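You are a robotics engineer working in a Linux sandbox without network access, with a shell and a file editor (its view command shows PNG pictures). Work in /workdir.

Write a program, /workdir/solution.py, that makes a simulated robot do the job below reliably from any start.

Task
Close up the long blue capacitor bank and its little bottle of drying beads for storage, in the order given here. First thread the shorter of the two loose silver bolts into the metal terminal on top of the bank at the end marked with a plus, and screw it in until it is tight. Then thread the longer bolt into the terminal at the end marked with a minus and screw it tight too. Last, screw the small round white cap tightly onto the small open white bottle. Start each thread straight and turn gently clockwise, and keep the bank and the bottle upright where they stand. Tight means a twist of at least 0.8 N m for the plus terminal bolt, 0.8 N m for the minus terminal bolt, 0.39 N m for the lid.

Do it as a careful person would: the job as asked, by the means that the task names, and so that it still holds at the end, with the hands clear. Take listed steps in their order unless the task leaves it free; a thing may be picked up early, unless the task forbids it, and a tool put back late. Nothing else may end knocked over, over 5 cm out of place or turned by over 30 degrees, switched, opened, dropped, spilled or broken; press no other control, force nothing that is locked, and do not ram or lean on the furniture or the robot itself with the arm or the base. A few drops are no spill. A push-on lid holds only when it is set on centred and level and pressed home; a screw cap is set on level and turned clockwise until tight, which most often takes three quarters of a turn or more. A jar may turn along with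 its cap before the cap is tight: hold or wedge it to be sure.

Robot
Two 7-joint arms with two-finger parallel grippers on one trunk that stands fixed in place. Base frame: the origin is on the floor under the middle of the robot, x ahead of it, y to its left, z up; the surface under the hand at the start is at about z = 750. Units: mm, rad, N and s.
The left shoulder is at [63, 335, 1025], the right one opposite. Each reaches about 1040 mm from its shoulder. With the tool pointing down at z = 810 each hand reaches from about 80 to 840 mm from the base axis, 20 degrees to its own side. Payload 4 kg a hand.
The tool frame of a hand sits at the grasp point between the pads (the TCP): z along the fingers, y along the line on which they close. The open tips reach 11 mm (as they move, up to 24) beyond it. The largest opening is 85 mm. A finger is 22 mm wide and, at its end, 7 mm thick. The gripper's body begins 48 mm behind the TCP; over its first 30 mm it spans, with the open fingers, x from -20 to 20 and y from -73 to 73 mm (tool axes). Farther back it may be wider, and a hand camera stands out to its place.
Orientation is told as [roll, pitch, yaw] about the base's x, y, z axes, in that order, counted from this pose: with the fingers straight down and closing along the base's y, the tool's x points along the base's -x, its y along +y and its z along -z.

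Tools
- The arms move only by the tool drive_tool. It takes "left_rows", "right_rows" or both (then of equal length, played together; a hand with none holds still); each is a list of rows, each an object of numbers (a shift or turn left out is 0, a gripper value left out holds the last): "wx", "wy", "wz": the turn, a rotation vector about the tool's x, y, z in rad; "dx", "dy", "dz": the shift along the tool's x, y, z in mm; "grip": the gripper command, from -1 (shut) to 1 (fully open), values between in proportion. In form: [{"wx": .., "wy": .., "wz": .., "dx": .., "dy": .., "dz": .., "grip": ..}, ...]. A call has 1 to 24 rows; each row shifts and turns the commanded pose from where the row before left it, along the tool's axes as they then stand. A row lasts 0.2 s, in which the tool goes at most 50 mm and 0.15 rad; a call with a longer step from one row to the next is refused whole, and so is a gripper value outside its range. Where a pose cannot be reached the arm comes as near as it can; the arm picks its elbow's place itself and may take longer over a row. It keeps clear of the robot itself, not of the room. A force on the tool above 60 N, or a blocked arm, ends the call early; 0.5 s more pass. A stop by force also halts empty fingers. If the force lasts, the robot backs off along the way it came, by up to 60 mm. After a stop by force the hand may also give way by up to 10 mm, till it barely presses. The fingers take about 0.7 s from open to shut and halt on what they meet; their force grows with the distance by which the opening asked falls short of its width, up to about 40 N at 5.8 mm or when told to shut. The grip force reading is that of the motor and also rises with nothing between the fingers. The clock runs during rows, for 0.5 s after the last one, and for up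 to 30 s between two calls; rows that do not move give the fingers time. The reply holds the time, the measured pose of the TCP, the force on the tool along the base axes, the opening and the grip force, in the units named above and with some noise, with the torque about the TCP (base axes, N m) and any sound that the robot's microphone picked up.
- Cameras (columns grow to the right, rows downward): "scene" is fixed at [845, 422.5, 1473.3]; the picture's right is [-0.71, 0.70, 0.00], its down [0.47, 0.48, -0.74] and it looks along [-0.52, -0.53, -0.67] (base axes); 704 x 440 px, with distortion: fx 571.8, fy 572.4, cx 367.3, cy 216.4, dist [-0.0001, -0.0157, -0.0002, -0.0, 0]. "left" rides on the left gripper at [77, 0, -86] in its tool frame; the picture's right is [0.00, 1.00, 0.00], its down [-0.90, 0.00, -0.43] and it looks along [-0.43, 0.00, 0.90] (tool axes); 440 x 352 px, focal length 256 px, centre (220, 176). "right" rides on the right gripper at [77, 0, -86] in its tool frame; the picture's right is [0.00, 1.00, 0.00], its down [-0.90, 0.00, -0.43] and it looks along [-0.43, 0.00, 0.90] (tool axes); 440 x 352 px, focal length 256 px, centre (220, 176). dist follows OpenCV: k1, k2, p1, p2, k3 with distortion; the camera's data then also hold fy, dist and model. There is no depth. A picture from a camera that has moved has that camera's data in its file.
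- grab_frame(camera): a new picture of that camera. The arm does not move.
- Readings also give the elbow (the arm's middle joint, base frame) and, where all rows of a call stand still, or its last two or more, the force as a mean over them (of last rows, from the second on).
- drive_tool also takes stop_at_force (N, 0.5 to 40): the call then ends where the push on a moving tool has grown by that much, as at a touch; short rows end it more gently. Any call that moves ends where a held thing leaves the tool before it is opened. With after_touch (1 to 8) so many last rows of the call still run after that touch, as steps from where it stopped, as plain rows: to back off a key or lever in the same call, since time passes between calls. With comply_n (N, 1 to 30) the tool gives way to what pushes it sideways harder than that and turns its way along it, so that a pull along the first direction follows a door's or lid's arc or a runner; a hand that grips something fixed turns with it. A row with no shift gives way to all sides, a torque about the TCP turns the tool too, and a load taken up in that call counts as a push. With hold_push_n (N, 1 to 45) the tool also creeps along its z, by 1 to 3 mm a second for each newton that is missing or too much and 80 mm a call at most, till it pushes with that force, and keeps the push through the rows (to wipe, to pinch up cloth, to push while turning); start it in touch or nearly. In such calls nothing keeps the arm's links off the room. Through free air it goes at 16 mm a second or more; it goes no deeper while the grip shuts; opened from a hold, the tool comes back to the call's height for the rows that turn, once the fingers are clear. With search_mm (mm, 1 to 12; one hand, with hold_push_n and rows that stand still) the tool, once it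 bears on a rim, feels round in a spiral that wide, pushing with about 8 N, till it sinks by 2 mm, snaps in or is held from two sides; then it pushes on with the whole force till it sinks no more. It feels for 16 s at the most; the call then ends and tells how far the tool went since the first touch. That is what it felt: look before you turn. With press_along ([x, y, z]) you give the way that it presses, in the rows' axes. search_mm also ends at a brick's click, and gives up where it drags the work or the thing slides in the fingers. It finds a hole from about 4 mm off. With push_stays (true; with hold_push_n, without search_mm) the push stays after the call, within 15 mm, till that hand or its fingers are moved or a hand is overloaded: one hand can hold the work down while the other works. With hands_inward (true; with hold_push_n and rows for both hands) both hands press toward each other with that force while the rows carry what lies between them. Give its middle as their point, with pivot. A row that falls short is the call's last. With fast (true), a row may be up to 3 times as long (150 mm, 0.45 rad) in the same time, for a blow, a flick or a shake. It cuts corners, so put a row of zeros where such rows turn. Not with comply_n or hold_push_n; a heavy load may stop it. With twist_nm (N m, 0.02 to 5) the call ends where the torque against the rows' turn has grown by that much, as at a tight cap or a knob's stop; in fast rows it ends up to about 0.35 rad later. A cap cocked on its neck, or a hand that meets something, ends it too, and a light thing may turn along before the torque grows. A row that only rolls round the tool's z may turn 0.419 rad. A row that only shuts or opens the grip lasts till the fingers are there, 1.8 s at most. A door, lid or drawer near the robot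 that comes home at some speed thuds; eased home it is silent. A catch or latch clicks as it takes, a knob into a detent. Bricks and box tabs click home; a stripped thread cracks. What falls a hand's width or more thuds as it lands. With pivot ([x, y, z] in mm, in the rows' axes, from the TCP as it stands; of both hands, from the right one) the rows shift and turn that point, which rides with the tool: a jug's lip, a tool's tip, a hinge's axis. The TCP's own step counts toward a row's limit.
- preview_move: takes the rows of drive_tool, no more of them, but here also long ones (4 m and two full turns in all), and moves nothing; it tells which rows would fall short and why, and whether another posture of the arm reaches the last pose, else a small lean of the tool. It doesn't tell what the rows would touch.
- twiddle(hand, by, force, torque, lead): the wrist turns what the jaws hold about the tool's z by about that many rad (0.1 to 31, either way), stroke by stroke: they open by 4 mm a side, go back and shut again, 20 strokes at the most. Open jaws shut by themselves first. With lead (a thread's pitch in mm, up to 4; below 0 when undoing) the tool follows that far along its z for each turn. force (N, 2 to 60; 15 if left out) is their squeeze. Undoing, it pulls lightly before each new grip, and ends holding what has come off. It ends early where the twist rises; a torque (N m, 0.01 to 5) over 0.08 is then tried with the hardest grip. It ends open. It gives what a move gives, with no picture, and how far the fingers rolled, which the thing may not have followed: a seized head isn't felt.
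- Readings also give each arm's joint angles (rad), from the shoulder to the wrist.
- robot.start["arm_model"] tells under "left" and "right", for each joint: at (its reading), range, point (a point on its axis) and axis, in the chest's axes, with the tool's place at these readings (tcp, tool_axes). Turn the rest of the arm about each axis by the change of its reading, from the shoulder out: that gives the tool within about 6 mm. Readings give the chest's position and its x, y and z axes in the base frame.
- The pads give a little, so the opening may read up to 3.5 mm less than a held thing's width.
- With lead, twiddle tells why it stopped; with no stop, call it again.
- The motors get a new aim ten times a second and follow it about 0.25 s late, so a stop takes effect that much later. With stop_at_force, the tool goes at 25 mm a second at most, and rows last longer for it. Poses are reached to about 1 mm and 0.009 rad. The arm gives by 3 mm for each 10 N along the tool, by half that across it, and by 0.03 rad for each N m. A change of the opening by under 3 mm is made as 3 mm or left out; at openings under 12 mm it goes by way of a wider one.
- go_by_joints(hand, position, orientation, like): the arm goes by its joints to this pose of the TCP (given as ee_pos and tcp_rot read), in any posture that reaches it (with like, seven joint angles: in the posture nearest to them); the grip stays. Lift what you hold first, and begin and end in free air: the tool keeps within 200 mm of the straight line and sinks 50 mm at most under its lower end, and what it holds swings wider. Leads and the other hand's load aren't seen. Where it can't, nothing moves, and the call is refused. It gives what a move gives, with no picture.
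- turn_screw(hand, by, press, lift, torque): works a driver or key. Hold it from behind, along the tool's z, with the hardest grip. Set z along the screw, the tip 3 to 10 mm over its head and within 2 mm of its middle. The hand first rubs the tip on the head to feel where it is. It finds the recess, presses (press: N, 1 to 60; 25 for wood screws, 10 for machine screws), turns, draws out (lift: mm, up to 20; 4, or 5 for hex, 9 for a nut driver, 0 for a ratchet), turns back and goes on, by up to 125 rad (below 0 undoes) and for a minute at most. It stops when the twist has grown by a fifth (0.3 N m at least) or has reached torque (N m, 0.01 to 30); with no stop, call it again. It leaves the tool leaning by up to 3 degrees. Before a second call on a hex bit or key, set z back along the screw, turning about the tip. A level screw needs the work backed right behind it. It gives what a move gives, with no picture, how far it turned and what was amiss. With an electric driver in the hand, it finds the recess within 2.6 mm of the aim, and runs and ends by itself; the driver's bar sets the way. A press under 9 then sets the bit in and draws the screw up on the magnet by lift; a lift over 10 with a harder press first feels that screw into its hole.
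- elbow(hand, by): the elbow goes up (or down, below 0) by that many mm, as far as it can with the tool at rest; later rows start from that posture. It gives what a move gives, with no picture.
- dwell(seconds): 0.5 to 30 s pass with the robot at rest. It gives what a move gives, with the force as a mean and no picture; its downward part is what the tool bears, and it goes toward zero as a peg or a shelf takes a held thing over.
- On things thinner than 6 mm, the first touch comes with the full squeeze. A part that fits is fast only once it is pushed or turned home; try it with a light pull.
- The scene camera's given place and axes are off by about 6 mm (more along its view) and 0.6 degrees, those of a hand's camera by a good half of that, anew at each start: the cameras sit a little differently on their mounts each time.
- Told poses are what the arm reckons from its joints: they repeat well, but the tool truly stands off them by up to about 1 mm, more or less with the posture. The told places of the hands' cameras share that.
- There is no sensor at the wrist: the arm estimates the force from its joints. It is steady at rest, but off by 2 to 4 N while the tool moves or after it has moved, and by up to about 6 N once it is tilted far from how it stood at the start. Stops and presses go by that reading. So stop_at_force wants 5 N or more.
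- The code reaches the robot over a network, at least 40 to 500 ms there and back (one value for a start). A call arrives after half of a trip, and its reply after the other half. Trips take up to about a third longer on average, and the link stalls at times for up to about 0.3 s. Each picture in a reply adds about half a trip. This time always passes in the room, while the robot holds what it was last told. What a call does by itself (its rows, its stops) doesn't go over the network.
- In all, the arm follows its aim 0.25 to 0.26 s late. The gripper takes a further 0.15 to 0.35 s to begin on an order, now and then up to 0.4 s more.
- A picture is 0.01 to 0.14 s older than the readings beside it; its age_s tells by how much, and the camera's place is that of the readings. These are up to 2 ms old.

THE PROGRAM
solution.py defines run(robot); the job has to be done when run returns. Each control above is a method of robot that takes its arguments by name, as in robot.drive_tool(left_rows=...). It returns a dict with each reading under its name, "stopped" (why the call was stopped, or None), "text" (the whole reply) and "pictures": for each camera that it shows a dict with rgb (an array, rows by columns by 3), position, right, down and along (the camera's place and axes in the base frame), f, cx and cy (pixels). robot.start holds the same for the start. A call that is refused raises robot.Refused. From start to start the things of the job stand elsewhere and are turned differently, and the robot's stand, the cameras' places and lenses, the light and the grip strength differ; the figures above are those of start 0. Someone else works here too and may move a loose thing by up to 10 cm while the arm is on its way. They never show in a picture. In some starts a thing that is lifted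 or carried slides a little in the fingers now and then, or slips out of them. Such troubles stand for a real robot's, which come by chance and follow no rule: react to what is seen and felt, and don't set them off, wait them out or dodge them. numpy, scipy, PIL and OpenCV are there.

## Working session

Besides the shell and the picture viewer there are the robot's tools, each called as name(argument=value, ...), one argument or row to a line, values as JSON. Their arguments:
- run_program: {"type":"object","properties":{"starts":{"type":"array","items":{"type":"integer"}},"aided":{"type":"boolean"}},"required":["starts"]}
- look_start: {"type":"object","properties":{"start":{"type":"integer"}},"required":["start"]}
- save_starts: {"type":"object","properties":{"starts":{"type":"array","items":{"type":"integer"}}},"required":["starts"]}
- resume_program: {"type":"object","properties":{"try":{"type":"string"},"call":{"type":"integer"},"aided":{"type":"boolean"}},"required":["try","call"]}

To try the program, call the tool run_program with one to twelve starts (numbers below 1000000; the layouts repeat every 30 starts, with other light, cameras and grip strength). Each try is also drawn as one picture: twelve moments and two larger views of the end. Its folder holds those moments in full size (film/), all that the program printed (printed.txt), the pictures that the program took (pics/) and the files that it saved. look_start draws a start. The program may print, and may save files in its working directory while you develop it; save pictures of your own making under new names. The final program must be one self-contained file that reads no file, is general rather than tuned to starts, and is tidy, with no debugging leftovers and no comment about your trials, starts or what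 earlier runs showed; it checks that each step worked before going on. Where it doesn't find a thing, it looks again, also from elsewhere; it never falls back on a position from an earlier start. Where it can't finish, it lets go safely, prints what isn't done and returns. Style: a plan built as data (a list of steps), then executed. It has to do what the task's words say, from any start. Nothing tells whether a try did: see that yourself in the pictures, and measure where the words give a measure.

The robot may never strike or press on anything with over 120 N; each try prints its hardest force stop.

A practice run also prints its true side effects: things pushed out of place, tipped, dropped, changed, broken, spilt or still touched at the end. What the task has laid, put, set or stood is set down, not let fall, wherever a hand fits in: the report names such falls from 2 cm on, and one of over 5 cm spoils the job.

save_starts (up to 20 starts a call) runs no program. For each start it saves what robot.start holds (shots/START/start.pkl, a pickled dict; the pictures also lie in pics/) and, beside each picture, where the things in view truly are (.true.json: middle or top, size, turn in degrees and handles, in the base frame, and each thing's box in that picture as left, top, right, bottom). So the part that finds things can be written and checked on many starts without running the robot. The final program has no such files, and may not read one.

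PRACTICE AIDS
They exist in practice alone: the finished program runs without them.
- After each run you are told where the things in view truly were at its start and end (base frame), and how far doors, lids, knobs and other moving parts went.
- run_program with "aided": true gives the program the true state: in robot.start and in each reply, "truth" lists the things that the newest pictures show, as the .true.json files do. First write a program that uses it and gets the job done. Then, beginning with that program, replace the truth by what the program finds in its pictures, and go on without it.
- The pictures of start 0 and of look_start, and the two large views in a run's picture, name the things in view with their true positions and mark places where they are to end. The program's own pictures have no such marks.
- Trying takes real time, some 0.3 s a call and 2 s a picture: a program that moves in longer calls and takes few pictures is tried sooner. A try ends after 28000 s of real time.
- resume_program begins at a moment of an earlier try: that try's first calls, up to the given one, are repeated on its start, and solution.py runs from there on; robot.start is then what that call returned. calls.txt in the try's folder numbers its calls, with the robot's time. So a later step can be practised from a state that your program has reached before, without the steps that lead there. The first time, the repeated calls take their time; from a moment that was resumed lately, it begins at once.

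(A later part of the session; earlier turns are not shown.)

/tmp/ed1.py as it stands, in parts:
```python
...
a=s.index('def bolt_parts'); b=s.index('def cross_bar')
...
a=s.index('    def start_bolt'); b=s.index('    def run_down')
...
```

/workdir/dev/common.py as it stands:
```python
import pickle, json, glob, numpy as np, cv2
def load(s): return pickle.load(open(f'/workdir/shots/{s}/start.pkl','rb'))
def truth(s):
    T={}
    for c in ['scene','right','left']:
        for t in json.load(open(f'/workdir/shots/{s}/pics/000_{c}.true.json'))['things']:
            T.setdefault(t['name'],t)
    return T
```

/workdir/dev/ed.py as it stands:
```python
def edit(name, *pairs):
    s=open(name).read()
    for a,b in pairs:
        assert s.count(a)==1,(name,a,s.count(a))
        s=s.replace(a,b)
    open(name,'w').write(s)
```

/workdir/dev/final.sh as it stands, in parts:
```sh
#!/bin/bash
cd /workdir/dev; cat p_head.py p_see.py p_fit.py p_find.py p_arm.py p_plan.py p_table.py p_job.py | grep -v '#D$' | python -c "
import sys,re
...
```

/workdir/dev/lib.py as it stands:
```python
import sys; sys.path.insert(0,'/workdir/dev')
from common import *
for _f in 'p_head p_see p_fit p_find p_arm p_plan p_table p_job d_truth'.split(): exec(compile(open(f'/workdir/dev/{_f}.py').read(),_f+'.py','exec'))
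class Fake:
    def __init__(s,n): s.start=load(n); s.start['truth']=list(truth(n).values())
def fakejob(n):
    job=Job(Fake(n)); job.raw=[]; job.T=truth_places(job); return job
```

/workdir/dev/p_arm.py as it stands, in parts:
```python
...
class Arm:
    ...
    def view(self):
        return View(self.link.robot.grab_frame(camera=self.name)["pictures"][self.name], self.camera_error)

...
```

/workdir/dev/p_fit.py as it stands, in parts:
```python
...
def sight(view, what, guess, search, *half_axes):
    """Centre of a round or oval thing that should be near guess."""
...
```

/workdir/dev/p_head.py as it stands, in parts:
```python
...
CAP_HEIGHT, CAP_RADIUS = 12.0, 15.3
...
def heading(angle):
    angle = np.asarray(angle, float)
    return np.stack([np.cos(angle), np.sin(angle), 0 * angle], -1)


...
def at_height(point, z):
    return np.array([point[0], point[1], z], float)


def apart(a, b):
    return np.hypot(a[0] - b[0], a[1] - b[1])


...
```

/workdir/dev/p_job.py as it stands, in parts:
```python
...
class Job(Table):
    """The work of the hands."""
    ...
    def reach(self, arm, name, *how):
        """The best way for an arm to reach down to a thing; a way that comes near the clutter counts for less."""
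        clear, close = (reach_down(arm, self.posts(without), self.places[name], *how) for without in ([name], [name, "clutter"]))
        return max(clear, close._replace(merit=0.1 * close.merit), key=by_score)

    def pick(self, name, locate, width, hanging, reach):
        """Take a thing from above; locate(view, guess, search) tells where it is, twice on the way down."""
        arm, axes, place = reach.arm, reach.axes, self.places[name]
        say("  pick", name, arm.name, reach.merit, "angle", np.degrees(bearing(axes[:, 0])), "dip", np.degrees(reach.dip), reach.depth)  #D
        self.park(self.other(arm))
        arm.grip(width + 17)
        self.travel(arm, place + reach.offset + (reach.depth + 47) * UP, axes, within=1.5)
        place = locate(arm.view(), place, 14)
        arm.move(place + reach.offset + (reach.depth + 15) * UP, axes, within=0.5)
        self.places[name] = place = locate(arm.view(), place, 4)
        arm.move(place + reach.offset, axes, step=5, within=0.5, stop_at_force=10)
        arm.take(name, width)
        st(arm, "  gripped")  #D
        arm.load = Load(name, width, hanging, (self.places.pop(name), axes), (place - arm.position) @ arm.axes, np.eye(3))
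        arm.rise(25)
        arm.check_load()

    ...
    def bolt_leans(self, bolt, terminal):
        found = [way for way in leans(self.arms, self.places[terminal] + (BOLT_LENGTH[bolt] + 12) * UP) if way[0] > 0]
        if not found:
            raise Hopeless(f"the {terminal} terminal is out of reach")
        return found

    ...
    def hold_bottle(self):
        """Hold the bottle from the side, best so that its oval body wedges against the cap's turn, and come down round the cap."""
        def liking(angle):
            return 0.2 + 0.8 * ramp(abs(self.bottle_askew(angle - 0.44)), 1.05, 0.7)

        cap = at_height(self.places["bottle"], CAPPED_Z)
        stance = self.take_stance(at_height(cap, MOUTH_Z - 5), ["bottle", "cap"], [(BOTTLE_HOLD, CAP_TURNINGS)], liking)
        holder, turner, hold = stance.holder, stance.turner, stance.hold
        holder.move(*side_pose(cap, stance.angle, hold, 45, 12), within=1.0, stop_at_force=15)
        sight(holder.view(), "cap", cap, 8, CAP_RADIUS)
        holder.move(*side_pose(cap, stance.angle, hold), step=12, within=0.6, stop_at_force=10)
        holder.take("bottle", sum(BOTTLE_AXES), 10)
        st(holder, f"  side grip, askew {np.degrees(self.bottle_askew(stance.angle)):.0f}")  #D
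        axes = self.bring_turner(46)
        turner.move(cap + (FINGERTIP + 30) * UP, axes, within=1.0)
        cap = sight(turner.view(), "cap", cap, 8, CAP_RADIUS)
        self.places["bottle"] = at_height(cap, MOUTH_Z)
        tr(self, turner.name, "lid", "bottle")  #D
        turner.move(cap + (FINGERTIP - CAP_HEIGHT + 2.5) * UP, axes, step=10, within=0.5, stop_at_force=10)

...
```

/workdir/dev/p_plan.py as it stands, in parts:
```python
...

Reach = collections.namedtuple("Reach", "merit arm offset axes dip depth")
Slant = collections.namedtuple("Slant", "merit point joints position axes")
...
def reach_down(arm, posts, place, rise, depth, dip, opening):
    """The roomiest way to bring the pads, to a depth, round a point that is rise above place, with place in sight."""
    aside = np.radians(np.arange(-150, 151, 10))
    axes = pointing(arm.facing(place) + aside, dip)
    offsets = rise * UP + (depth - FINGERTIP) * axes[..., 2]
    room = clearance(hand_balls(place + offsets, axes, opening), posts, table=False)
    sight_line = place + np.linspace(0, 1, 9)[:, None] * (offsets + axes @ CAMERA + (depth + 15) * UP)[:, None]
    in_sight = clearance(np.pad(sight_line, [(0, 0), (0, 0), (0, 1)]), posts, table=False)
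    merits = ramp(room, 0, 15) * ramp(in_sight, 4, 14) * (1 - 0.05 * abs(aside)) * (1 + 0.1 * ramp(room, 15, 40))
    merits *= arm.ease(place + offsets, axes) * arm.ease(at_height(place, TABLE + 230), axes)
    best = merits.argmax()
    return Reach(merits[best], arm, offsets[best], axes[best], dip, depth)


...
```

```bash
cd /workdir/dev; python - <<'E'
from ed import edit
edit('p_job.py',('''cap = sight(turner.view(), "cap", cap, 8, CAP_RADIUS)''','''cap = sight(turner.view(), "cap", cap, 14, CAP_RADIUS)'''),(''' "dip", np.degrees(reach.dip),''',''))
edit('p_plan.py',("merit arm offset axes dip depth","merit arm offset axes depth"),("axes[best], dip, depth)","axes[best], depth)"))
E
./final.sh; cat > t51.py <<'E'
from lib import *
for k in range(30):
    job=fakejob(k); out=[]
    for bolt,t in (('short bolt','plus'),('long bolt','minus')):
        p=job.places[t]
        try: m,arm,lean=max(job.bolt_leans(bolt,t),key=by_score); s=f'{arm.name[0]} {np.degrees(lean.dip):.0f}'
        except Setback: s='none'
        out.append(f'{p[:2].round()} {[int(apart(a.shoulder,p)) for a in job.arms]} {s}')
    print(k,' | '.join(out))
E
python t51.py
```

```text
unused name origin
unused name righting
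undefined set()
1624 lines; longest 143 over 130: 17
0 [ 608. -204.] [766, 564] r 90 | [529. 112.] [516, 648] l 90
1 [ 465. -211.] [671, 420] r 90 | [448. 115.] [438, 591] l 90
2 [575. 115.] [562, 684] l 90 | [ 496. -201.] [692, 455] r 90
3 [ 613. -273.] [813, 556] r 90 | [692.  43.] [689, 736] l 81
4 [603.  30.] [625, 651] l 90 | [ 486. -275.] [745, 427] r 90
5 [513.  31.] [547, 579] l 90 | [ 391. -272.] [691, 333] r 90
6 [647.  18.] [670, 685] l 90 | [ 530. -287.] [780, 473] r 90
7 [ 672. -155.] [784, 639] r 90 | [ 347. -178.] [587, 328] r 90
8 [574.  58.] [585, 644] l 90 | [ 653. -258.] [840, 594] r 90
9 [ 523. -286.] [773, 467] r 90 | [506.  40.] [533, 584] l 90
10 [ 649. -306.] [872, 587] r 90 | [506. -13.] [567, 548] r 90
11 [ 700. -277.] [885, 641] r 90 | [508. -13.] [567, 551] r 90
12 [ 612. -158.] [731, 577] r 90 | [440. 118.] [429, 589] l 90
13 [ 342. -177.] [584, 315] r 90 | [ 668. -183.] [797, 620] r 90
14 [506. -15.] [565, 546] r 90 | [ 395. -322.] [735, 331] r 90
15 [509.  28.] [535, 576] l 90 | [ 610. -282.] [816, 550] r 90Traceback (most recent call last):
  File "/workdir/dev/t51.py", line 3, in <module>
    job=fakejob(k); out=[]
  File "/workdir/dev/lib.py", line 7, in fakejob
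    job=Job(Fake(n)); job.raw=[]; job.T=truth_places(job); return job
                                        ~~~~~~~~~~~~^^^^^
  File "d_truth.py", line 9, in truth_places
    job.places={'plus':at_height(c-159.2*u,893),'minus':at_height(c+166.8*u,893),'short bolt':at_height(T['plus terminal bolt']['centre'],759.3),'long bolt':at_height(T['minus terminal bolt']['centre'],759.3),'cap':at_height(T['lid']['centre'],762),'bottle':at_height(T['silica gel bottle']['centre'],814)}
                                                                                                        ~^^^^^^^^^^^^^^^^^^^^^^
KeyError: 'plus terminal bolt'
```

```bash
cd /workdir/dev; cat > t51.py <<'E'
from lib import *
def bankjob(k):
    job=Job(Fake(k)); T={t['name']:t for t in job.link.robot.start['truth']}
    b=T['supercapacitor bank']; u=heading(np.radians(b['yaw'])); c=np.array(b['centre'])
    job.places={'plus':at_height(c-159.2*u,893),'minus':at_height(c+166.8*u,893)}; return job
if __name__=='__main__':
  for k in range(16,30):
    job=bankjob(k); out=[]
    for bolt,t in (('short bolt','plus'),('long bolt','minus')):
        p=job.places[t]
        try: m,arm,lean=max(job.bolt_leans(bolt,t),key=by_score); s=f'{arm.name[0]} {np.degrees(lean.dip):.0f}'
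        except Setback: s='none'
        out.append(f'{p[:2].round()} {[int(apart(a.shoulder,p)) for a in job.arms]} {s}')
    print(k,' | '.join(out))
E
python t51.py; ls -d /workdir/runs/*_start{27,57,87,117,147,177,207,237,267,297} 2>/dev/null
```

```text
16 [581.  87.] [569, 670] l 90 | [ 598. -239.] [777, 546] r 90
17 [572. -36.] [634, 593] r 90 | [ 656. -351.] [910, 597] r 90
18 [658. 104.] [644, 740] l 90 | [ 568. -209.] [746, 521] r 90
19 [649.  89.] [638, 726] l 90 | [ 626. -236.] [804, 575] r 90
20 [596.  18.] [623, 642] l 90 | [ 551. -305.] [807, 492] r 90
21 [ 615. -232.] [793, 564] r 90 | [493.  71.] [507, 593] l 90
22 [416.  27.] [471, 505] l 90 | [ 387. -298.] [713, 326] r 90
23 [ 567. -295.] [808, 507] r 90 | [533.  29.] [562, 595] l 90
24 [ 580. -357.] [866, 521] r 90 | [686. -48.] [735, 689] r 81
25 [480.   7.] [533, 538] l 90 | [ 474. -319.] [774, 410] r 90
26 [ 542. -259.] [756, 485] r 90 | [480.  61.] [493, 574] l 90
27 [965. 227.] [906, 1064] none | [709.  26.] [710, 741] l 73
28 [ 625. -274.] [821, 566] r 90 | [535.  39.] [551, 603] l 90
29 [467. -34.] [550, 507] r 90 | [ 541. -352.] [838, 482] r 90
```

run_program(
  starts=[330,331,332,333,334,335,336,337,338,339,340,341],
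)

```text
start 330: the program ran to its end; ended at 1567 s after 727 calls; force stops 0; side effects: none; picture: runs/057_start330/film.png
truly, at the start (base frame, mm): supercapacitor bank middle [569.0, -50.0, 821.0], turned 104.0 degrees; silica gel bottle middle [533.0, 185.0, 782.0], turned 148.0 degrees; plus terminal bolt middle [380.0, -130.0, 776.0], turned 90.0 degrees; plus terminal nut middle [380.0, -130.0, 765.0], turned to 90.0 degrees (shut 0.0, open 7862.0); plus terminal washer middle [380.0, -130.0, 758.0], slid to -0.2 (shut 0.0, open 27.0); minus terminal bolt middle [380.0, 30.0, 784.0], turned 90.0 degrees; lid middle [370.0, 170.0, 756.0], turned 90.0 degrees; minus terminal nut middle [380.0, 30.0, 765.0], turned to 90.0 degrees (shut 0.0, open 12470.0); minus terminal washer middle [380.0, 30.0, 758.0], slid to -0.2 (shut 0.0, open 43.0); insulating tape middle [620.0, 200.0, 759.0], turned 90.0 degrees
truly, at the end (base frame, mm): supercapacitor bank middle [569.0, -50.0, 821.0], turned 104.0 degrees; silica gel bottle middle [534.0, 185.0, 782.0], turned 130.0 degrees; black box lid middle [626.0, -534.0, 813.0], turned 105.0 degrees; black storage box middle [626.0, -534.0, 789.0], turned 105.0 degrees; disc case lid middle [628.0, -540.0, 760.0], turned to -0.0 degrees (shut 0.0, open 175.0); clear disc case middle [628.0, -540.0, 754.0], turned 105.0 degrees; steel parts dish middle [650.0, 395.0, 771.0], turned 90.0 degrees; plus terminal bolt middle [606.0, -205.0, 911.0], turned 173.0 degrees; plus terminal nut middle [606.0, -205.0, 900.0], turned to 90.0 degrees (shut 0.0, open 7862.0); plus terminal washer middle [606.0, -205.0, 894.0], slid to -0.1 (shut 0.0, open 27.0)
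truly, parts that move: plus terminal nut turns from 0 (shut) to 7862 (open) degrees: 90 at the start, 90 to 90 on the way, 90 at the end; plus terminal washer slides from 0 (shut) to 27 (open) mm: -0.2 at the start, -0.2 to -0 on the way, -0.1 at the end; minus terminal nut turns from 0 (shut) to 12470 (open) degrees: 90 at the start, 90 to 90 on the way, 90 at the end; minus terminal washer slides from 0 (shut) to 43 (open) mm: -0.2 at the start, -0.2 to 0 on the way, -0.1 at the end; disc case lid turns from 0 (shut) to 175 (open) degrees: -0 at the start, -0 to -0 on the way, -0 at the end; black probe-end clip lever turns from 0 (shut) to 38 (open) degrees: 3.1 at the start, 3.1 to 3.1 on the way, 3.1 at the end; red probe-end clip lever turns from 0 (shut) to 38 (open) degrees: 3.4 at the start, 3.4 to 3.4 on the way, 3.4 at the end; minus spring washer slides from 0 (shut) to 44 (open) mm: 0.3 at the start, 0.3 to 0.3 on the way, 0.3 at the end
Both bolts and the cap are screwed on.

start 331: the program ran to its end; ended at 1481 s after 656 calls; force stops 0; side effects: none; picture: runs/057_start331/film.png
truly, at the start (base frame, mm): supercapacitor bank middle [457.0, -52.0, 821.0], turned 93.0 degrees; silica gel bottle middle [455.0, 327.0, 782.0], turned 66.0 degrees; plus terminal bolt middle [380.0, -130.0, 776.0], turned 90.0 degrees; minus terminal bolt middle [380.0, 30.0, 784.0], turned 90.0 degrees; lid middle [370.0, 170.0, 756.0], turned 90.0 degrees; plus terminal washer middle [380.0, -130.0, 758.0], slid to -0.2 (shut 0.0, open 27.0); minus terminal nut middle [380.0, 30.0, 765.0], turned to 90.0 degrees (shut 0.0, open 12470.0); insulating tape middle [620.0, 200.0, 759.0], turned 90.0 degrees; minus terminal washer middle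 [380.0, 30.0, 758.0], slid to -0.2 (shut 0.0, open 43.0); steel parts dish middle [650.0, 395.0, 771.0], turned 90.0 degrees; nine-volt battery middle [718.0, 215.0, 774.0], turned 75.0 degrees; round battery middle [715.0, 290.0, 757.0], turned 78.0 degrees; nine-volt battery middle [730.0, 165.0, 774.0], turned 100.0 degrees; round battery middle [750.0, 290.0, 757.0], turned 98.0 degrees
truly, at the end (base frame, mm): supercapacitor bank middle [457.0, -54.0, 821.0], turned 92.0 degrees; silica gel bottle middle [455.0, 324.0, 782.0], turned 57.0 degrees; black box lid middle [626.0, -534.0, 813.0], turned 105.0 degrees; black storage box middle [626.0, -534.0, 789.0], turned 105.0 degrees; disc case lid middle [628.0, -540.0, 760.0], turned to -0.0 degrees (shut 0.0, open 175.0); clear disc case middle [628.0, -540.0, 754.0], turned 105.0 degrees; blank disc middle [713.0, -671.0, 811.0], turned -150.0 degrees; blank disc middle [713.0, -670.0, 809.0], turned 170.0 degrees; blank disc middle [713.0, -670.0, 807.0], turned 90.0 degrees; lid middle [455.0, 324.0, 812.0], turned 165.0 degrees; shrink-wrapped pack of blank discs middle [714.0, -671.0, 782.0], turned 90.0 degrees; offcut of white wire middle [694.0, -719.0, 778.0]; disc spindle middle [714.0, -671.0, 804.0], turned 90.0 degrees; steel parts dish middle [650.0, 395.0, 771.0], turned 90.0 degrees; plus terminal bolt middle [461.0, -213.0, 911.0], turned 64.0 degrees; plus terminal nut middle [461.0, -213.0, 900.0], turned to 90.0 degrees (shut 0.0, open 7862.0)
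truly, parts that move: plus terminal washer slides from 0 (shut) to 27 (open) mm: -0.2 at the start, -0.2 to -0 on the way, -0.1 at the end; minus terminal nut turns from 0 (shut) to 12470 (open) degrees: 90 at the start, 90 to 90 on the way, 90 at the end; minus terminal washer slides from 0 (shut) to 43 (open) mm: -0.2 at the start, -0.2 to 0 on the way, -0.1 at the end; disc case lid turns from 0 (shut) to 175 (open) degrees: -0 at the start, -0 to -0 on the way, -0 at the end; black probe-end clip lever turns from 0 (shut) to 38 (open) degrees: 3.1 at the start, 3.1 to 3.1 on the way, 3.1 at the end; red probe-end clip lever turns from 0 (shut) to 38 (open) degrees: 3.4 at the start, 3.4 to 3.4 on the way, 3.4 at the end; plus terminal nut turns from 0 (shut) to 7862 (open) degrees: 90 at the start, 90 to 90 on the way, 90 at the end; multimeter range dial turns from 0 (shut) to 180 (open) degrees: 54 at the start, 54 to 54 on the way, 54 at the end
Both bolts and the cap are screwed on.

start 332: the program ran to its end; ended at 1347 s after 589 calls; force stops 0; side effects: none; picture: runs/057_start332/film.png
truly, at the start (base frame, mm): supercapacitor bank middle [536.0, -39.0, 821.0], turned -104.0 degrees; silica gel bottle middle [547.0, 227.0, 782.0], turned -113.0 degrees; plus terminal bolt middle [430.0, -130.0, 776.0], turned 90.0 degrees; plus terminal nut middle [430.0, -130.0, 765.0], turned to 90.0 degrees (shut 0.0, open 7862.0); plus terminal washer middle [430.0, -130.0, 758.0], slid to -0.2 (shut 0.0, open 27.0); minus terminal bolt middle [430.0, 30.0, 784.0], turned 90.0 degrees; minus terminal nut middle [430.0, 30.0, 765.0], turned to 90.0 degrees (shut 0.0, open 12470.0); minus terminal washer middle [430.0, 30.0, 758.0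], slid to -0.2 (shut 0.0, open 43.0); lid middle [420.0, 170.0, 756.0], turned 90.0 degrees
truly, at the end (base frame, mm): supercapacitor bank middle [536.0, -40.0, 821.0], turned -104.0 degrees; silica gel bottle middle [547.0, 227.0, 782.0], turned -121.0 degrees; black box lid middle [676.0, -534.0, 813.0], turned 105.0 degrees; pen pot middle [645.0, 620.0, 799.0], turned 90.0 degrees; black storage box middle [676.0, -534.0, 789.0], turned 105.0 degrees; disc case lid middle [678.0, -540.0, 760.0], turned to -0.0 degrees (shut 0.0, open 175.0); clear disc case middle [678.0, -540.0, 754.0], turned 105.0 degrees; minus terminal bolt middle [496.0, -202.0, 919.0], turned 166.0 degrees; steel parts dish middle [700.0, 395.0, 771.0], turned 90.0 degrees; minus terminal nut middle [496.0, -202.0, 900.0], turned to 90.0 degrees (shut 0.0, open 12470.0); minus terminal washer middle [496.0, -202.0, 894.0], slid to -0.1 (shut 0.0, open 43.0); lid middle [547.0, 227.0, 812.0], turned -166.0 degrees; yellow duster middle [802.0, 587.0, 751.0], its own corners [[905.0, 487.0, 751.0], [904.0, 684.0, 751.0], [705.0, 684.0, 751.0], [707.0, 487.0, 752.0]], 100% lying open
truly, parts that move: plus terminal nut turns from 0 (shut) to 7862 (open) degrees: 90 at the start, 90 to 90 on the way, 90 at the end; plus terminal washer slides from 0 (shut) to 27 (open) mm: -0.2 at the start, -0.2 to -0 on the way, -0.1 at the end; minus terminal nut turns from 0 (shut) to 12470 (open) degrees: 90 at the start, 90 to 90 on the way, 90 at the end; minus terminal washer slides from 0 (shut) to 43 (open) mm: -0.2 at the start, -0.2 to -0 on the way, -0.1 at the end; disc case lid turns from 0 (shut) to 175 (open) degrees: -0 at the start, -0 to -0 on the way, -0 at the end; black probe-end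 clip lever turns from 0 (shut) to 38 (open) degrees: 3.1 at the start, 3.1 to 3.1 on the way, 3.1 at the end; minus spring washer slides from 0 (shut) to 44 (open) mm: 0.3 at the start, 0.3 to 0.3 on the way, 0.3 at the end; red probe-end clip lever turns from 0 (shut) to 38 (open) degrees: 3.4 at the start, 3.4 to 3.4 on the way, 3.4 at the end
Both bolts and the cap are screwed on.

start 333: the program ran to its end; ended at 1774 s after 788 calls; force stops 0; side effects: none; picture: runs/057_start333/film.png
truly, at the start (base frame, mm): supercapacitor bank middle [652.0, -119.0, 821.0], turned 76.0 degrees; silica gel bottle middle [504.0, 385.0, 782.0], turned 168.0 degrees; plus terminal bolt middle [430.0, -180.0, 776.0], turned 90.0 degrees; minus terminal bolt middle [430.0, -20.0, 784.0], turned 90.0 degrees; plus terminal nut middle [430.0, -180.0, 765.0], turned to 90.0 degrees (shut 0.0, open 7862.0); plus terminal washer middle [430.0, -180.0, 758.0], slid to -0.2 (shut 0.0, open 27.0); minus terminal nut middle [430.0, -20.0, 765.0], turned to 90.0 degrees (shut 0.0, open 12470.0); lid middle [420.0, 120.0, 756.0], turned 90.0 degrees; minus terminal washer middle [430.0, -20.0, 758.0], slid to -0.2 (shut 0.0, open 43.0); steel parts dish middle [700.0, 345.0, 771.0], turned 90.0 degrees; insulating tape middle [670.0, 150.0, 759.0], turned 90.0 degrees
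truly, at the end (base frame, mm): supercapacitor bank middle [650.0, -117.0, 821.0], turned 74.0 degrees; silica gel bottle middle [503.0, 385.0, 782.0], turned 165.0 degrees; lid middle [503.0, 385.0, 812.0], turned -134.0 degrees; black box lid middle [676.0, -584.0, 813.0], turned 105.0 degrees; pen pot middle [645.0, 570.0, 799.0], turned 90.0 degrees; black storage box middle [676.0, -584.0, 789.0], turned 105.0 degrees; disc case lid middle [678.0, -590.0, 760.0], turned to -0.0 degrees (shut 0.0, open 175.0); clear disc case middle [678.0, -590.0, 754.0], turned 105.0 degrees; plus terminal bolt middle [606.0, -270.0, 911.0], turned 167.0 degrees; plus terminal nut middle [606.0, -270.0, 900.0], turned to 90.0 degrees (shut 0.0, open 7862.0); plus terminal washer middle [606.0, -270.0, 894.0], slid to -0.1 (shut 0.0, open 27.0); steel parts dish middle [700.0, 345.0, 771.0], turned 90.0 degrees; yellow duster middle [802.0, 537.0, 751.0], its own corners [[905.0, 437.0, 751.0], [904.0, 634.0, 751.0], [706.0, 634.0, 751.0], [707.0, 437.0, 752.0]], 100% lying open
truly, parts that move: plus terminal nut turns from 0 (shut) to 7862 (open) degrees: 90 at the start, 90 to 90 on the way, 90 at the end; plus terminal washer slides from 0 (shut) to 27 (open) mm: -0.2 at the start, -0.2 to -0 on the way, -0.1 at the end; minus terminal nut turns from 0 (shut) to 12470 (open) degrees: 90 at the start, 90 to 90 on the way, 90 at the end; minus terminal washer slides from 0 (shut) to 43 (open) mm: -0.2 at the start, -0.2 to 0 on the way, -0.1 at the end; disc case lid turns from 0 (shut) to 175 (open) degrees: -0 at the start, -0 to -0 on the way, -0 at the end; black probe-end clip lever turns from 0 (shut) to 38 (open) degrees: 3.1 at the start, 3.1 to 3.1 on the way, 3.1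 at the end; multimeter range dial turns from 0 (shut) to 180 (open) degrees: 54 at the start, 54 to 54 on the way, 54 at the end; minus spring washer slides from 0 (shut) to 44 (open) mm: 0.3 at the start, 0.3 to 0.3 on the way, 0.3 at the end
The long bolt is as tight as both hands can turn it, but they felt only 0.74 N m.
Both bolts and the cap are screwed on.

start 334: the program ran to its end; ended at 1489 s after 686 calls; force stops 0; side effects: none; picture: runs/057_start334/film.png
truly, at the start (base frame, mm): supercapacitor bank middle [546.0, -119.0, 821.0], turned -111.0 degrees; silica gel bottle middle [299.0, 257.0, 782.0], turned -110.0 degrees; minus terminal bolt middle [380.0, -20.0, 784.0], turned 90.0 degrees; plus terminal bolt middle [380.0, -180.0, 776.0], turned 90.0 degrees; plus terminal nut middle [380.0, -180.0, 765.0], turned to 90.0 degrees (shut 0.0, open 7862.0); plus terminal washer middle [380.0, -180.0, 758.0], slid to -0.2 (shut 0.0, open 27.0); minus terminal nut middle [380.0, -20.0, 765.0], turned to 90.0 degrees (shut 0.0, open 12470.0); minus terminal washer middle [380.0, -20.0, 758.0], slid to -0.2 (shut 0.0, open 43.0); lid middle [370.0, 120.0, 756.0], turned 90.0 degrees
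truly, at the end (base frame, mm): supercapacitor bank middle [546.0, -118.0, 821.0], turned -111.0 degrees; silica gel bottle middle [300.0, 257.0, 782.0], turned -109.0 degrees; black box lid middle [626.0, -584.0, 813.0], turned 105.0 degrees; black storage box middle [626.0, -584.0, 789.0], turned 105.0 degrees; disc case lid middle [628.0, -590.0, 760.0], turned to -0.0 degrees (shut 0.0, open 175.0); minus terminal bolt middle [485.0, -274.0, 919.0], turned 156.0 degrees; clear disc case middle [628.0, -590.0, 754.0], turned 105.0 degrees; minus terminal nut middle [485.0, -274.0, 900.0], turned to 90.0 degrees (shut 0.0, open 12470.0); minus terminal washer middle [485.0, -274.0, 894.0], slid to -0.1 (shut 0.0, open 43.0); black test probe middle [728.0, -393.0, 756.0], turned 57.0 degrees; black probe lead middle [772.0, -443.0, 754.0]; lid middle [300.0, 257.0, 812.0], turned -161.0 degrees
truly, parts that move: plus terminal nut turns from 0 (shut) to 7862 (open) degrees: 90 at the start, 90 to 90 on the way, 90 at the end; plus terminal washer slides from 0 (shut) to 27 (open) mm: -0.2 at the start, -0.2 to 0 on the way, -0.1 at the end; minus terminal nut turns from 0 (shut) to 12470 (open) degrees: 90 at the start, 90 to 90 on the way, 90 at the end; minus terminal washer slides from 0 (shut) to 43 (open) mm: -0.2 at the start, -0.2 to -0 on the way, -0.1 at the end; disc case lid turns from 0 (shut) to 175 (open) degrees: -0 at the start, -0 to -0 on the way, -0 at the end; black probe-end clip lever turns from 0 (shut) to 38 (open) degrees: 3.1 at the start, 3.1 to 3.1 on the way, 3.1 at the end; multimeter range dial turns from 0 (shut) to 180 (open) degrees: 54 at the start, 54 to 54 on the way, 54 at the end; minus spring washer slides from 0 (shut)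 to 44 (open) mm: 0.3 at the start, 0.3 to 0.3 on the way, 0.3 at the end
The long bolt is as tight as both hands can turn it, but they felt only 0.78 N m.
Both bolts and the cap are screwed on.

start 335: the program ran to its end; ended at 1265 s after 518 calls; force stops 0; side effects: none; picture: runs/057_start335/film.png
truly, at the start (base frame, mm): supercapacitor bank middle [453.0, -117.0, 821.0], turned -112.0 degrees; silica gel bottle middle [259.0, 183.0, 782.0], turned -91.0 degrees; plus terminal bolt middle [330.0, -180.0, 776.0], turned 90.0 degrees; plus terminal nut middle [330.0, -180.0, 765.0], turned to 90.0 degrees (shut 0.0, open 7862.0); plus terminal washer middle [330.0, -180.0, 758.0], slid to -0.2 (shut 0.0, open 27.0); minus terminal bolt middle [330.0, -20.0, 784.0], turned 90.0 degrees; minus terminal nut middle [330.0, -20.0, 765.0], turned to 90.0 degrees (shut 0.0, open 12470.0); minus terminal washer middle [330.0, -20.0, 758.0], slid to -0.2 (shut 0.0, open 43.0); lid middle [320.0, 120.0, 756.0], turned 90.0 degrees; insulating tape middle [570.0, 150.0, 759.0], turned 90.0 degrees; steel parts dish middle [600.0, 345.0, 771.0], turned 90.0 degrees; nine-volt battery middle [668.0, 165.0, 774.0], turned 75.0 degrees; multimeter middle [739.0, -235.0, 766.0], turned 83.0 degrees; round battery middle [665.0, 240.0, 757.0], turned 78.0 degrees; multimeter range dial middle [756.0, -237.0, 784.0], turned to 54.0 degrees (shut 0.0, open 180.0)
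truly, at the end (base frame, mm): supercapacitor bank middle [453.0, -117.0, 821.0], turned -114.0 degrees; silica gel bottle middle [258.0, 184.0, 782.0], turned -94.0 degrees; black box lid middle [576.0, -584.0, 813.0], turned 105.0 degrees; black storage box middle [576.0, -584.0, 789.0], turned 105.0 degrees; disc case lid middle [578.0, -590.0, 760.0], turned to -0.0 degrees (shut 0.0, open 175.0); clear disc case middle [578.0, -590.0, 754.0], turned 105.0 degrees; minus terminal bolt middle [386.0, -270.0, 919.0], turned 148.0 degrees; minus terminal nut middle [386.0, -270.0, 900.0], turned to 90.0 degrees (shut 0.0, open 12470.0); minus terminal washer middle [386.0, -270.0, 894.0], slid to -0.0 (shut 0.0, open 43.0); steel parts dish middle [600.0, 345.0, 771.0], turned 90.0 degrees; red test probe middle [722.0, -453.0, 758.0], turned 89.0 degrees; black test probe middle [678.0, -393.0, 756.0], turned 57.0 degrees; black probe lead middle [722.0, -443.0, 754.0]; red probe-end clip lever middle [724.0, -383.0, 764.0], turned to 3.4 degrees (shut 0.0, open 38.0)
truly, parts that move: plus terminal nut turns from 0 (shut) to 7862 (open) degrees: 90 at the start, 90 to 90 on the way, 90 at the end; plus terminal washer slides from 0 (shut) to 27 (open) mm: -0.2 at the start, -0.2 to -0 on the way, -0 at the end; minus terminal nut turns from 0 (shut) to 12470 (open) degrees: 90 at the start, 90 to 90 on the way, 90 at the end; minus terminal washer slides from 0 (shut) to 43 (open) mm: -0.2 at the start, -0.2 to -0 on the way, -0 at the end; multimeter range dial turns from 0 (shut) to 180 (open) degrees: 54 at the start, 54 to 54 on the way, 54 at the end; disc case lid turns from 0 (shut) to 175 (open) degrees: -0 at the start, -0 to -0 on the way, -0 at the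 end; power strip switch turns from -11 (shut) to 11 (open) degrees: -11 at the start, -11 to -11 on the way, -11 at the end; black probe-end clip lever turns from 0 (shut) to 38 (open) degrees: 3.1 at the start, 3.1 to 3.1 on the way, 3.1 at the end
Both bolts and the cap are screwed on.

start 336: the program ran to its end; ended at 1516 s after 654 calls; force stops 0; side effects: none; picture: runs/057_start336/film.png
truly, at the start (base frame, mm): supercapacitor bank middle [590.0, -131.0, 821.0], turned -111.0 degrees; silica gel bottle middle [373.0, 249.0, 782.0], turned 65.0 degrees; lid middle [370.0, 120.0, 756.0], turned 90.0 degrees; minus terminal bolt middle [380.0, -20.0, 784.0], turned 90.0 degrees; minus terminal nut middle [380.0, -20.0, 765.0], turned to 90.0 degrees (shut 0.0, open 12470.0); insulating tape middle [620.0, 150.0, 759.0], turned 90.0 degrees; minus terminal washer middle [380.0, -20.0, 758.0], slid to -0.2 (shut 0.0, open 43.0); plus terminal bolt middle [380.0, -180.0, 776.0], turned 90.0 degrees; plus terminal nut middle [380.0, -180.0, 765.0], turned to 90.0 degrees (shut 0.0, open 7862.0); nine-volt battery middle [718.0, 165.0, 774.0], turned 75.0 degrees; steel parts dish middle [650.0, 345.0, 771.0], turned 90.0 degrees; plus terminal washer middle [380.0, -180.0, 758.0], slid to -0.2 (shut 0.0, open 27.0); nine-volt battery middle [730.0, 115.0, 774.0], turned 100.0 degrees; round battery middle [715.0, 240.0, 757.0], turned 78.0 degrees
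truly, at the end (base frame, mm): supercapacitor bank middle [589.0, -131.0, 821.0], turned -112.0 degrees; silica gel bottle middle [372.0, 249.0, 782.0], turned 60.0 degrees; black box lid middle [626.0, -584.0, 813.0], turned 105.0 degrees; black storage box middle [626.0, -584.0, 789.0], turned 105.0 degrees; minus terminal bolt middle [528.0, -287.0, 919.0], turned 152.0 degrees; disc case lid middle [628.0, -590.0, 760.0], turned to -0.0 degrees (shut 0.0, open 175.0); clear disc case middle [628.0, -590.0, 754.0], turned 105.0 degrees; minus terminal nut middle [528.0, -287.0, 900.0], turned to 90.0 degrees (shut 0.0, open 12470.0); minus terminal washer middle [528.0, -287.0, 894.0], slid to -0.1 (shut 0.0, open 43.0); blank disc middle [713.0, -721.0, 811.0], turned -150.0 degrees; blank disc middle [713.0, -720.0, 809.0], turned 170.0 degrees; blank disc middle [713.0, -720.0, 807.0], turned 90.0 degrees; shrink-wrapped pack of blank discs middle [714.0, -721.0, 782.0], turned 90.0 degrees; offcut of white wire middle [694.0, -769.0, 778.0]; disc spindle middle [714.0, -721.0, 804.0], turned 90.0 degrees; lid middle [372.0, 249.0, 812.0], turned -160.0 degrees
truly, parts that move: minus terminal nut turns from 0 (shut) to 12470 (open) degrees: 90 at the start, 90 to 90 on the way, 90 at the end; minus terminal washer slides from 0 (shut) to 43 (open) mm: -0.2 at the start, -0.2 to -0 on the way, -0.1 at the end; plus terminal nut turns from 0 (shut) to 7862 (open) degrees: 90 at the start, 90 to 90 on the way, 90 at the end; plus terminal washer slides from 0 (shut) to 27 (open) mm: -0.2 at the start, -0.2 to -0 on the way, -0.1 at the end; disc case lid turns from 0 (shut) to 175 (open) degrees: -0 at the start, -0 to -0 on the way, -0 at the end; black probe-end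 clip lever turns from 0 (shut) to 38 (open) degrees: 3.1 at the start, 3.1 to 3.1 on the way, 3.1 at the end; red probe-end clip lever turns from 0 (shut) to 38 (open) degrees: 3.4 at the start, 3.4 to 3.4 on the way, 3.4 at the end; multimeter range dial turns from 0 (shut) to 180 (open) degrees: 54 at the start, 54 to 54 on the way, 54 at the end
Both bolts and the cap are screwed on.

start 337: the program ran to its end; ended at 1486 s after 674 calls; force stops 0; side effects: none; picture: runs/057_start337/film.png
truly, at the start (base frame, mm): supercapacitor bank middle [513.0, -166.0, 821.0], turned -176.0 degrees; silica gel bottle middle [303.0, 324.0, 782.0], turned 156.0 degrees; minus terminal bolt middle [380.0, -70.0, 784.0], turned 90.0 degrees; plus terminal bolt middle [380.0, -230.0, 776.0], turned 90.0 degrees; lid middle [370.0, 70.0, 756.0], turned 90.0 degrees; minus terminal nut middle [380.0, -70.0, 765.0], turned to 90.0 degrees (shut 0.0, open 12470.0); minus terminal washer middle [380.0, -70.0, 758.0], slid to -0.2 (shut 0.0, open 43.0); plus terminal nut middle [380.0, -230.0, 765.0], turned to 90.0 degrees (shut 0.0, open 7862.0); plus terminal washer middle [380.0, -230.0, 758.0], slid to -0.2 (shut 0.0, open 27.0); insulating tape middle [620.0, 100.0, 759.0], turned 90.0 degrees; steel parts dish middle [650.0, 295.0, 771.0], turned 90.0 degrees; nine-volt battery middle [718.0, 115.0, 774.0], turned 75.0 degrees; round battery middle [715.0, 190.0, 757.0], turned 78.0 degrees
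truly, at the end (base frame, mm): supercapacitor bank middle [513.0, -166.0, 821.0], turned -177.0 degrees; silica gel bottle middle [305.0, 324.0, 782.0], turned 139.0 degrees; black box lid middle [626.0, -634.0, 813.0], turned 105.0 degrees; pen pot middle [595.0, 520.0, 799.0], turned 90.0 degrees; disc case lid middle [628.0, -640.0, 760.0], turned to -0.0 degrees (shut 0.0, open 175.0); clear disc case middle [628.0, -640.0, 754.0], turned 105.0 degrees; lid middle [305.0, 324.0, 812.0], turned -152.0 degrees; black test probe middle [728.0, -443.0, 756.0], turned 57.0 degrees; yellow duster middle [752.0, 487.0, 751.0], its own corners [[855.0, 387.0, 751.0], [854.0, 584.0, 751.0], [656.0, 584.0, 751.0], [657.0, 387.0, 752.0]], 100% lying open; black probe lead middle [772.0, -493.0, 754.0]; steel parts dish middle [650.0, 295.0, 771.0], turned 90.0 degrees
truly, parts that move: minus terminal nut turns from 0 (shut) to 12470 (open) degrees: 90 at the start, 90 to 90 on the way, 90 at the end; minus terminal washer slides from 0 (shut) to 43 (open) mm: -0.2 at the start, -0.2 to -0 on the way, -0.1 at the end; plus terminal nut turns from 0 (shut) to 7862 (open) degrees: 90 at the start, 90 to 90 on the way, 90 at the end; plus terminal washer slides from 0 (shut) to 27 (open) mm: -0.2 at the start, -0.2 to 0 on the way, -0.1 at the end; red probe-end clip lever turns from 0 (shut) to 38 (open) degrees: 3.4 at the start, 3.4 to 3.4 on the way, 3.4 at the end; multimeter range dial turns from 0 (shut) to 180 (open) degrees: 54 at the start, 54 to 54 on the way, 54 at the end; disc case lid turns from 0 (shut) to 175 (open) degrees: -0 at the start, -0 to -0 on the way, -0 at the end; minus spring washer slides from 0 (shut) to 44 (open) mm: 0.3 at the start, 0.3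 to 0.3 on the way, 0.3 at the end
Both bolts and the cap are screwed on.

start 338: the program ran to its end; ended at 1519 s after 699 calls; force stops 0; side effects: none; picture: runs/057_start338/film.png
truly, at the start (base frame, mm): supercapacitor bank middle [613.0, -96.0, 821.0], turned -76.0 degrees; silica gel bottle middle [513.0, 392.0, 782.0], turned 4.0 degrees; lid middle [420.0, 120.0, 756.0], turned 90.0 degrees; minus terminal bolt middle [430.0, -20.0, 784.0], turned 90.0 degrees; plus terminal bolt middle [430.0, -180.0, 776.0], turned 90.0 degrees; plus terminal nut middle [430.0, -180.0, 765.0], turned to 90.0 degrees (shut 0.0, open 7862.0); plus terminal washer middle [430.0, -180.0, 758.0], slid to -0.2 (shut 0.0, open 27.0); minus terminal nut middle [430.0, -20.0, 765.0], turned to 90.0 degrees (shut 0.0, open 12470.0); minus terminal washer middle [430.0, -20.0, 758.0], slid to -0.2 (shut 0.0, open 43.0)
truly, at the end (base frame, mm): supercapacitor bank middle [611.0, -94.0, 821.0], turned -78.0 degrees; silica gel bottle middle [515.0, 389.0, 782.0], turned -8.0 degrees; black box lid middle [676.0, -584.0, 813.0], turned 105.0 degrees; lid middle [515.0, 389.0, 812.0], turned -134.0 degrees; pen pot middle [645.0, 570.0, 799.0], turned 90.0 degrees; black storage box middle [676.0, -584.0, 789.0], turned 105.0 degrees; disc case lid middle [678.0, -590.0, 760.0], turned to -0.0 degrees (shut 0.0, open 175.0); clear disc case middle [678.0, -590.0, 754.0], turned 105.0 degrees; minus terminal bolt middle [647.0, -257.0, 919.0], turned 149.0 degrees; minus terminal nut middle [647.0, -257.0, 900.0], turned to 90.0 degrees (shut 0.0, open 12470.0); minus terminal washer middle [647.0, -257.0, 894.0], slid to -0.1 (shut 0.0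, open 43.0); steel parts dish middle [700.0, 345.0, 771.0], turned 90.0 degrees; yellow duster middle [802.0, 537.0, 751.0], its own corners [[905.0, 437.0, 751.0], [904.0, 634.0, 751.0], [705.0, 634.0, 751.0], [707.0, 437.0, 752.0]], 100% lying open
truly, parts that move: plus terminal nut turns from 0 (shut) to 7862 (open) degrees: 90 at the start, 90 to 90 on the way, 90 at the end; plus terminal washer slides from 0 (shut) to 27 (open) mm: -0.2 at the start, -0.2 to -0 on the way, -0.1 at the end; minus terminal nut turns from 0 (shut) to 12470 (open) degrees: 90 at the start, 90 to 90 on the way, 90 at the end; minus terminal washer slides from 0 (shut) to 43 (open) mm: -0.2 at the start, -0.2 to -0 on the way, -0.1 at the end; disc case lid turns from 0 (shut) to 175 (open) degrees: -0 at the start, -0 to -0 on the way, -0 at the end; black probe-end clip lever turns from 0 (shut) to 38 (open) degrees: 3.1 at the start, 3.1 to 3.1 on the way, 3.1 at the end; minus spring washer slides from 0 (shut) to 44 (open) mm: 0.3 at the start, 0.3 to 0.3 on the way, 0.3 at the end; multimeter hold button slides from 0 (shut) to 2 (open) mm: -0 at the start, -0 to -0 on the way, -0 at the end
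Both bolts and the cap are screwed on.

start 339: the program ran to its end; ended at 2649 s after 891 calls; force stops 0; side effects: plus bolt tipped; plus bolt on the floor; picture: runs/057_start339/film.png
truly, at the start (base frame, mm): supercapacitor bank middle [515.0, -127.0, 821.0], turned 93.0 degrees; silica gel bottle middle [489.0, 160.0, 782.0], turned -80.0 degrees; lid middle [320.0, 120.0, 756.0], turned 90.0 degrees; insulating tape middle [570.0, 150.0, 759.0], turned 90.0 degrees; minus terminal bolt middle [330.0, -20.0, 784.0], turned 90.0 degrees; plus terminal bolt middle [330.0, -180.0, 776.0], turned 90.0 degrees; minus terminal nut middle [330.0, -20.0, 765.0], turned to 90.0 degrees (shut 0.0, open 12470.0); steel parts dish middle [600.0, 345.0, 771.0], turned 90.0 degrees; minus terminal washer middle [330.0, -20.0, 758.0], slid to -0.2 (shut 0.0, open 43.0); plus terminal nut middle [330.0, -180.0, 765.0], turned to 90.0 degrees (shut 0.0, open 7862.0); nine-volt battery middle [668.0, 165.0, 774.0], turned 75.0 degrees; plus terminal washer middle [330.0, -180.0, 758.0], slid to -0.2 (shut 0.0, open 27.0); round battery middle [665.0, 240.0, 757.0], turned 78.0 degrees; nine-volt battery middle [680.0, 115.0, 774.0], turned 100.0 degrees
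truly, at the end (base frame, mm): supercapacitor bank middle [515.0, -127.0, 821.0], turned 93.0 degrees; silica gel bottle middle [489.0, 160.0, 782.0], turned -80.0 degrees; black box lid middle [576.0, -584.0, 813.0], turned 105.0 degrees; black storage box middle [576.0, -584.0, 789.0], turned 105.0 degrees; disc case lid middle [578.0, -590.0, 760.0], turned to -0.0 degrees (shut 0.0, open 175.0); clear disc case middle [578.0, -590.0, 754.0], turned 105.0 degrees; blank disc middle [663.0, -721.0, 811.0], turned -150.0 degrees; blank disc middle [663.0, -720.0, 809.0], turned 170.0 degrees; blank disc middle [663.0, -720.0, 807.0], turned 90.0 degrees; shrink-wrapped pack of blank discs middle [664.0, -721.0, 782.0], turned 90.0 degrees; offcut of white wire middle [644.0, -769.0, 778.0]; disc spindle middle [664.0, -721.0, 804.0], turned 90.0 degrees; steel parts dish middle [600.0, 345.0, 771.0], turned 90.0 degrees; red test probe middle [722.0, -453.0, 758.0], turned 89.0 degrees; black test probe middle [678.0, -393.0, 756.0], turned 57.0 degrees; black probe lead middle [722.0, -443.0, 754.0]
truly, parts that move: minus terminal nut turns from 0 (shut) to 12470 (open) degrees: 90 at the start, 90 to 90 on the way, 90 at the end; minus terminal washer slides from 0 (shut) to 43 (open) mm: -0.2 at the start, -0.2 to -0.2 on the way, -0.2 at the end; plus terminal nut turns from 0 (shut) to 7862 (open) degrees: 90 at the start, 90 to 90 on the way, 90 at the end; plus terminal washer slides from 0 (shut) to 27 (open) mm: -0.2 at the start, -0.2 to 0 on the way, 0 at the end; disc case lid turns from 0 (shut) to 175 (open) degrees: -0 at the start, -0 to -0 on the way, -0 at the end; black probe-end clip lever turns from 0 (shut) to 38 (open) degrees: 3.1 at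 the start, 3.1 to 3.1 on the way, 3.1 at the end; red probe-end clip lever turns from 0 (shut) to 38 (open) degrees: 3.4 at the start, 3.4 to 3.4 on the way, 3.4 at the end; multimeter range dial turns from 0 (shut) to 180 (open) degrees: 54 at the start, 54 to 54 on the way, 54 at the end
Could not thread the short bolt into the plus terminal: the right hand was stopped in row 7 (right hand): the held thing left the tool; the commanded pose is now the measured one.
Could not stand the short bolt up if it lies: the short bolt slipped from the fingers.
Could not stand the short bolt up if it lies: the short bolt slipped from the fingers.
Could not stand the short bolt up if it lies: the short bolt slipped from the fingers.
Could not stand the short bolt up if it lies: the right hand was stopped in row 16 (right hand): the held thing left the tool; the commanded pose is now the measured one.
Could not find the short bolt: the short bolt is not to be seen.
Could not find the short bolt: the short bolt is not to be seen.
Could not find the short bolt: the short bolt is not to be seen.
Could not find the short bolt: the short bolt is not to be seen.
Could not find the short bolt: the short bolt is not to be seen.
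Not done: find the short bolt; note what else is on the table; stand the short bolt up if it lies; stand the long bolt up if it lies; pick up the short bolt; thread the short bolt into the plus terminal; screw the short bolt in; tighten the short bolt; pick up the long bolt; thread the long bolt into the minus terminal; screw the long bolt in; tighten the long bolt; pick up the cap; set the cap on the bottle; take hold of the bottle; screw the cap tight.

start 340: the program ran to its end; ended at 1474 s after 641 calls; force stops 0; side effects: none; picture: runs/057_start340/film.png
truly, at the start (base frame, mm): supercapacitor bank middle [579.0, -163.0, 821.0], turned 116.0 degrees; silica gel bottle middle [457.0, 418.0, 782.0], turned 28.0 degrees; minus terminal bolt middle [430.0, -20.0, 784.0], turned 90.0 degrees; plus terminal bolt middle [430.0, -180.0, 776.0], turned 90.0 degrees; minus terminal nut middle [430.0, -20.0, 765.0], turned to 90.0 degrees (shut 0.0, open 12470.0); lid middle [420.0, 120.0, 756.0], turned 90.0 degrees; minus terminal washer middle [430.0, -20.0, 758.0], slid to -0.2 (shut 0.0, open 43.0); plus terminal nut middle [430.0, -180.0, 765.0], turned to 90.0 degrees (shut 0.0, open 7862.0); plus terminal washer middle [430.0, -180.0, 758.0], slid to -0.2 (shut 0.0, open 27.0); insulating tape middle [670.0, 150.0, 759.0], turned 90.0 degrees; steel parts dish middle [700.0, 345.0, 771.0], turned 90.0 degrees; nine-volt battery middle [768.0, 165.0, 774.0], turned 75.0 degrees; round battery middle [765.0, 241.0, 757.0], turned 78.0 degrees; nine-volt battery middle [780.0, 115.0, 774.0], turned 100.0 degrees
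truly, at the end (base frame, mm): supercapacitor bank middle [578.0, -162.0, 821.0], turned 115.0 degrees; silica gel bottle middle [457.0, 417.0, 782.0], turned 29.0 degrees; lid middle [457.0, 417.0, 812.0], turned -131.0 degrees; black box lid middle [676.0, -584.0, 813.0], turned 105.0 degrees; pen pot middle [645.0, 570.0, 799.0], turned 90.0 degrees; black storage box middle [676.0, -584.0, 789.0], turned 105.0 degrees; plus terminal bolt middle [645.0, -307.0, 911.0], turned -136.0 degrees; disc case lid middle [678.0, -590.0, 760.0], turned to -0.0 degrees (shut 0.0, open 175.0); plus terminal nut middle [645.0, -307.0, 900.0], turned to 90.0 degrees (shut 0.0, open 7862.0); plus terminal washer middle [645.0, -307.0, 894.0], slid to -0.1 (shut 0.0, open 27.0); clear disc case middle [678.0, -590.0, 754.0], turned 105.0 degrees; steel parts dish middle [700.0, 345.0, 771.0], turned 90.0 degrees; yellow duster middle [802.0, 537.0, 751.0], its own corners [[905.0, 437.0, 751.0], [904.0, 634.0, 751.0], [705.0, 634.0, 751.0], [707.0, 437.0, 752.0]], 100% lying open
truly, parts that move: minus terminal nut turns from 0 (shut) to 12470 (open) degrees: 90 at the start, 90 to 90 on the way, 90 at the end; minus terminal washer slides from 0 (shut) to 43 (open) mm: -0.2 at the start, -0.2 to 0 on the way, -0.1 at the end; plus terminal nut turns from 0 (shut) to 7862 (open) degrees: 90 at the start, 90 to 90 on the way, 90 at the end; plus terminal washer slides from 0 (shut) to 27 (open) mm: -0.2 at the start, -0.2 to 0 on the way, -0.1 at the end; disc case lid turns from 0 (shut) to 175 (open) degrees: -0 at the start, -0 to -0 on the way, -0 at the end; multimeter range dial turns from 0 (shut) to 180 (open) degrees: 54 at the start, 54 to 54 on the way, 54 at the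 end; minus spring washer slides from 0 (shut) to 44 (open) mm: 0.3 at the start, 0.3 to 0.3 on the way, 0.3 at the end; plus spring washer slides from 0 (shut) to 28 (open) mm: 0.3 at the start, 0.3 to 0.3 on the way, 0.3 at the end
Both bolts and the cap are screwed on.

start 341: the program ran to its end; ended at 1300 s after 604 calls; force stops 0; side effects: none; picture: runs/057_start341/film.png
truly, at the start (base frame, mm): supercapacitor bank middle [606.0, -148.0, 821.0], turned 126.0 degrees; silica gel bottle middle [433.0, 247.0, 782.0], turned -162.0 degrees; lid middle [420.0, 120.0, 756.0], turned 90.0 degrees; plus terminal bolt middle [430.0, -180.0, 776.0], turned 90.0 degrees; plus terminal nut middle [430.0, -180.0, 765.0], turned to 90.0 degrees (shut 0.0, open 7862.0); plus terminal washer middle [430.0, -180.0, 758.0], slid to -0.2 (shut 0.0, open 27.0); minus terminal bolt middle [430.0, -20.0, 784.0], turned 90.0 degrees; minus terminal nut middle [430.0, -20.0, 765.0], turned to 90.0 degrees (shut 0.0, open 12470.0); minus terminal washer middle [430.0, -20.0, 758.0], slid to -0.2 (shut 0.0, open 43.0)
truly, at the end (base frame, mm): supercapacitor bank middle [606.0, -147.0, 821.0], turned 125.0 degrees; silica gel bottle middle [435.0, 247.0, 782.0], turned -167.0 degrees; black box lid middle [676.0, -584.0, 813.0], turned 105.0 degrees; pen pot middle [645.0, 570.0, 799.0], turned 90.0 degrees; black storage box middle [676.0, -584.0, 789.0], turned 105.0 degrees; disc case lid middle [678.0, -590.0, 760.0], turned to -0.0 degrees (shut 0.0, open 175.0); clear disc case middle [678.0, -590.0, 754.0], turned 105.0 degrees; plus terminal bolt middle [697.0, -277.0, 911.0], turned -178.0 degrees; plus terminal nut middle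 [697.0, -277.0, 900.0], turned to 90.0 degrees (shut 0.0, open 7862.0); plus terminal washer middle [697.0, -277.0, 894.0], slid to -0.1 (shut 0.0, open 27.0); lid middle [435.0, 247.0, 812.0], turned -161.0 degrees; steel parts dish middle [700.0, 345.0, 771.0], turned 90.0 degrees; yellow duster middle [802.0, 537.0, 751.0], its own corners [[905.0, 437.0, 751.0], [904.0, 634.0, 751.0], [705.0, 634.0, 751.0], [707.0, 437.0, 752.0]], 100% lying open
truly, parts that move: plus terminal nut turns from 0 (shut) to 7862 (open) degrees: 90 at the start, 90 to 90 on the way, 90 at the end; plus terminal washer slides from 0 (shut) to 27 (open) mm: -0.2 at the start, -0.2 to 0 on the way, -0.1 at the end; minus terminal nut turns from 0 (shut) to 12470 (open) degrees: 90 at the start, 90 to 90 on the way, 90 at the end; minus terminal washer slides from 0 (shut) to 43 (open) mm: -0.2 at the start, -0.2 to 0 on the way, -0.1 at the end; disc case lid turns from 0 (shut) to 175 (open) degrees: -0 at the start, -0 to -0 on the way, -0 at the end; minus spring washer slides from 0 (shut) to 44 (open) mm: 0.3 at the start, 0.3 to 0.3 on the way, 0.3 at the end; plus spring washer slides from 0 (shut) to 28 (open) mm: 0.3 at the start, 0.3 to 0.3 on the way, 0.3 at the end; multimeter hold button slides from 0 (shut) to 2 (open) mm: -0 at the start, -0 to -0 on the way, -0 at the end
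Both bolts and the cap are screwed on.
```

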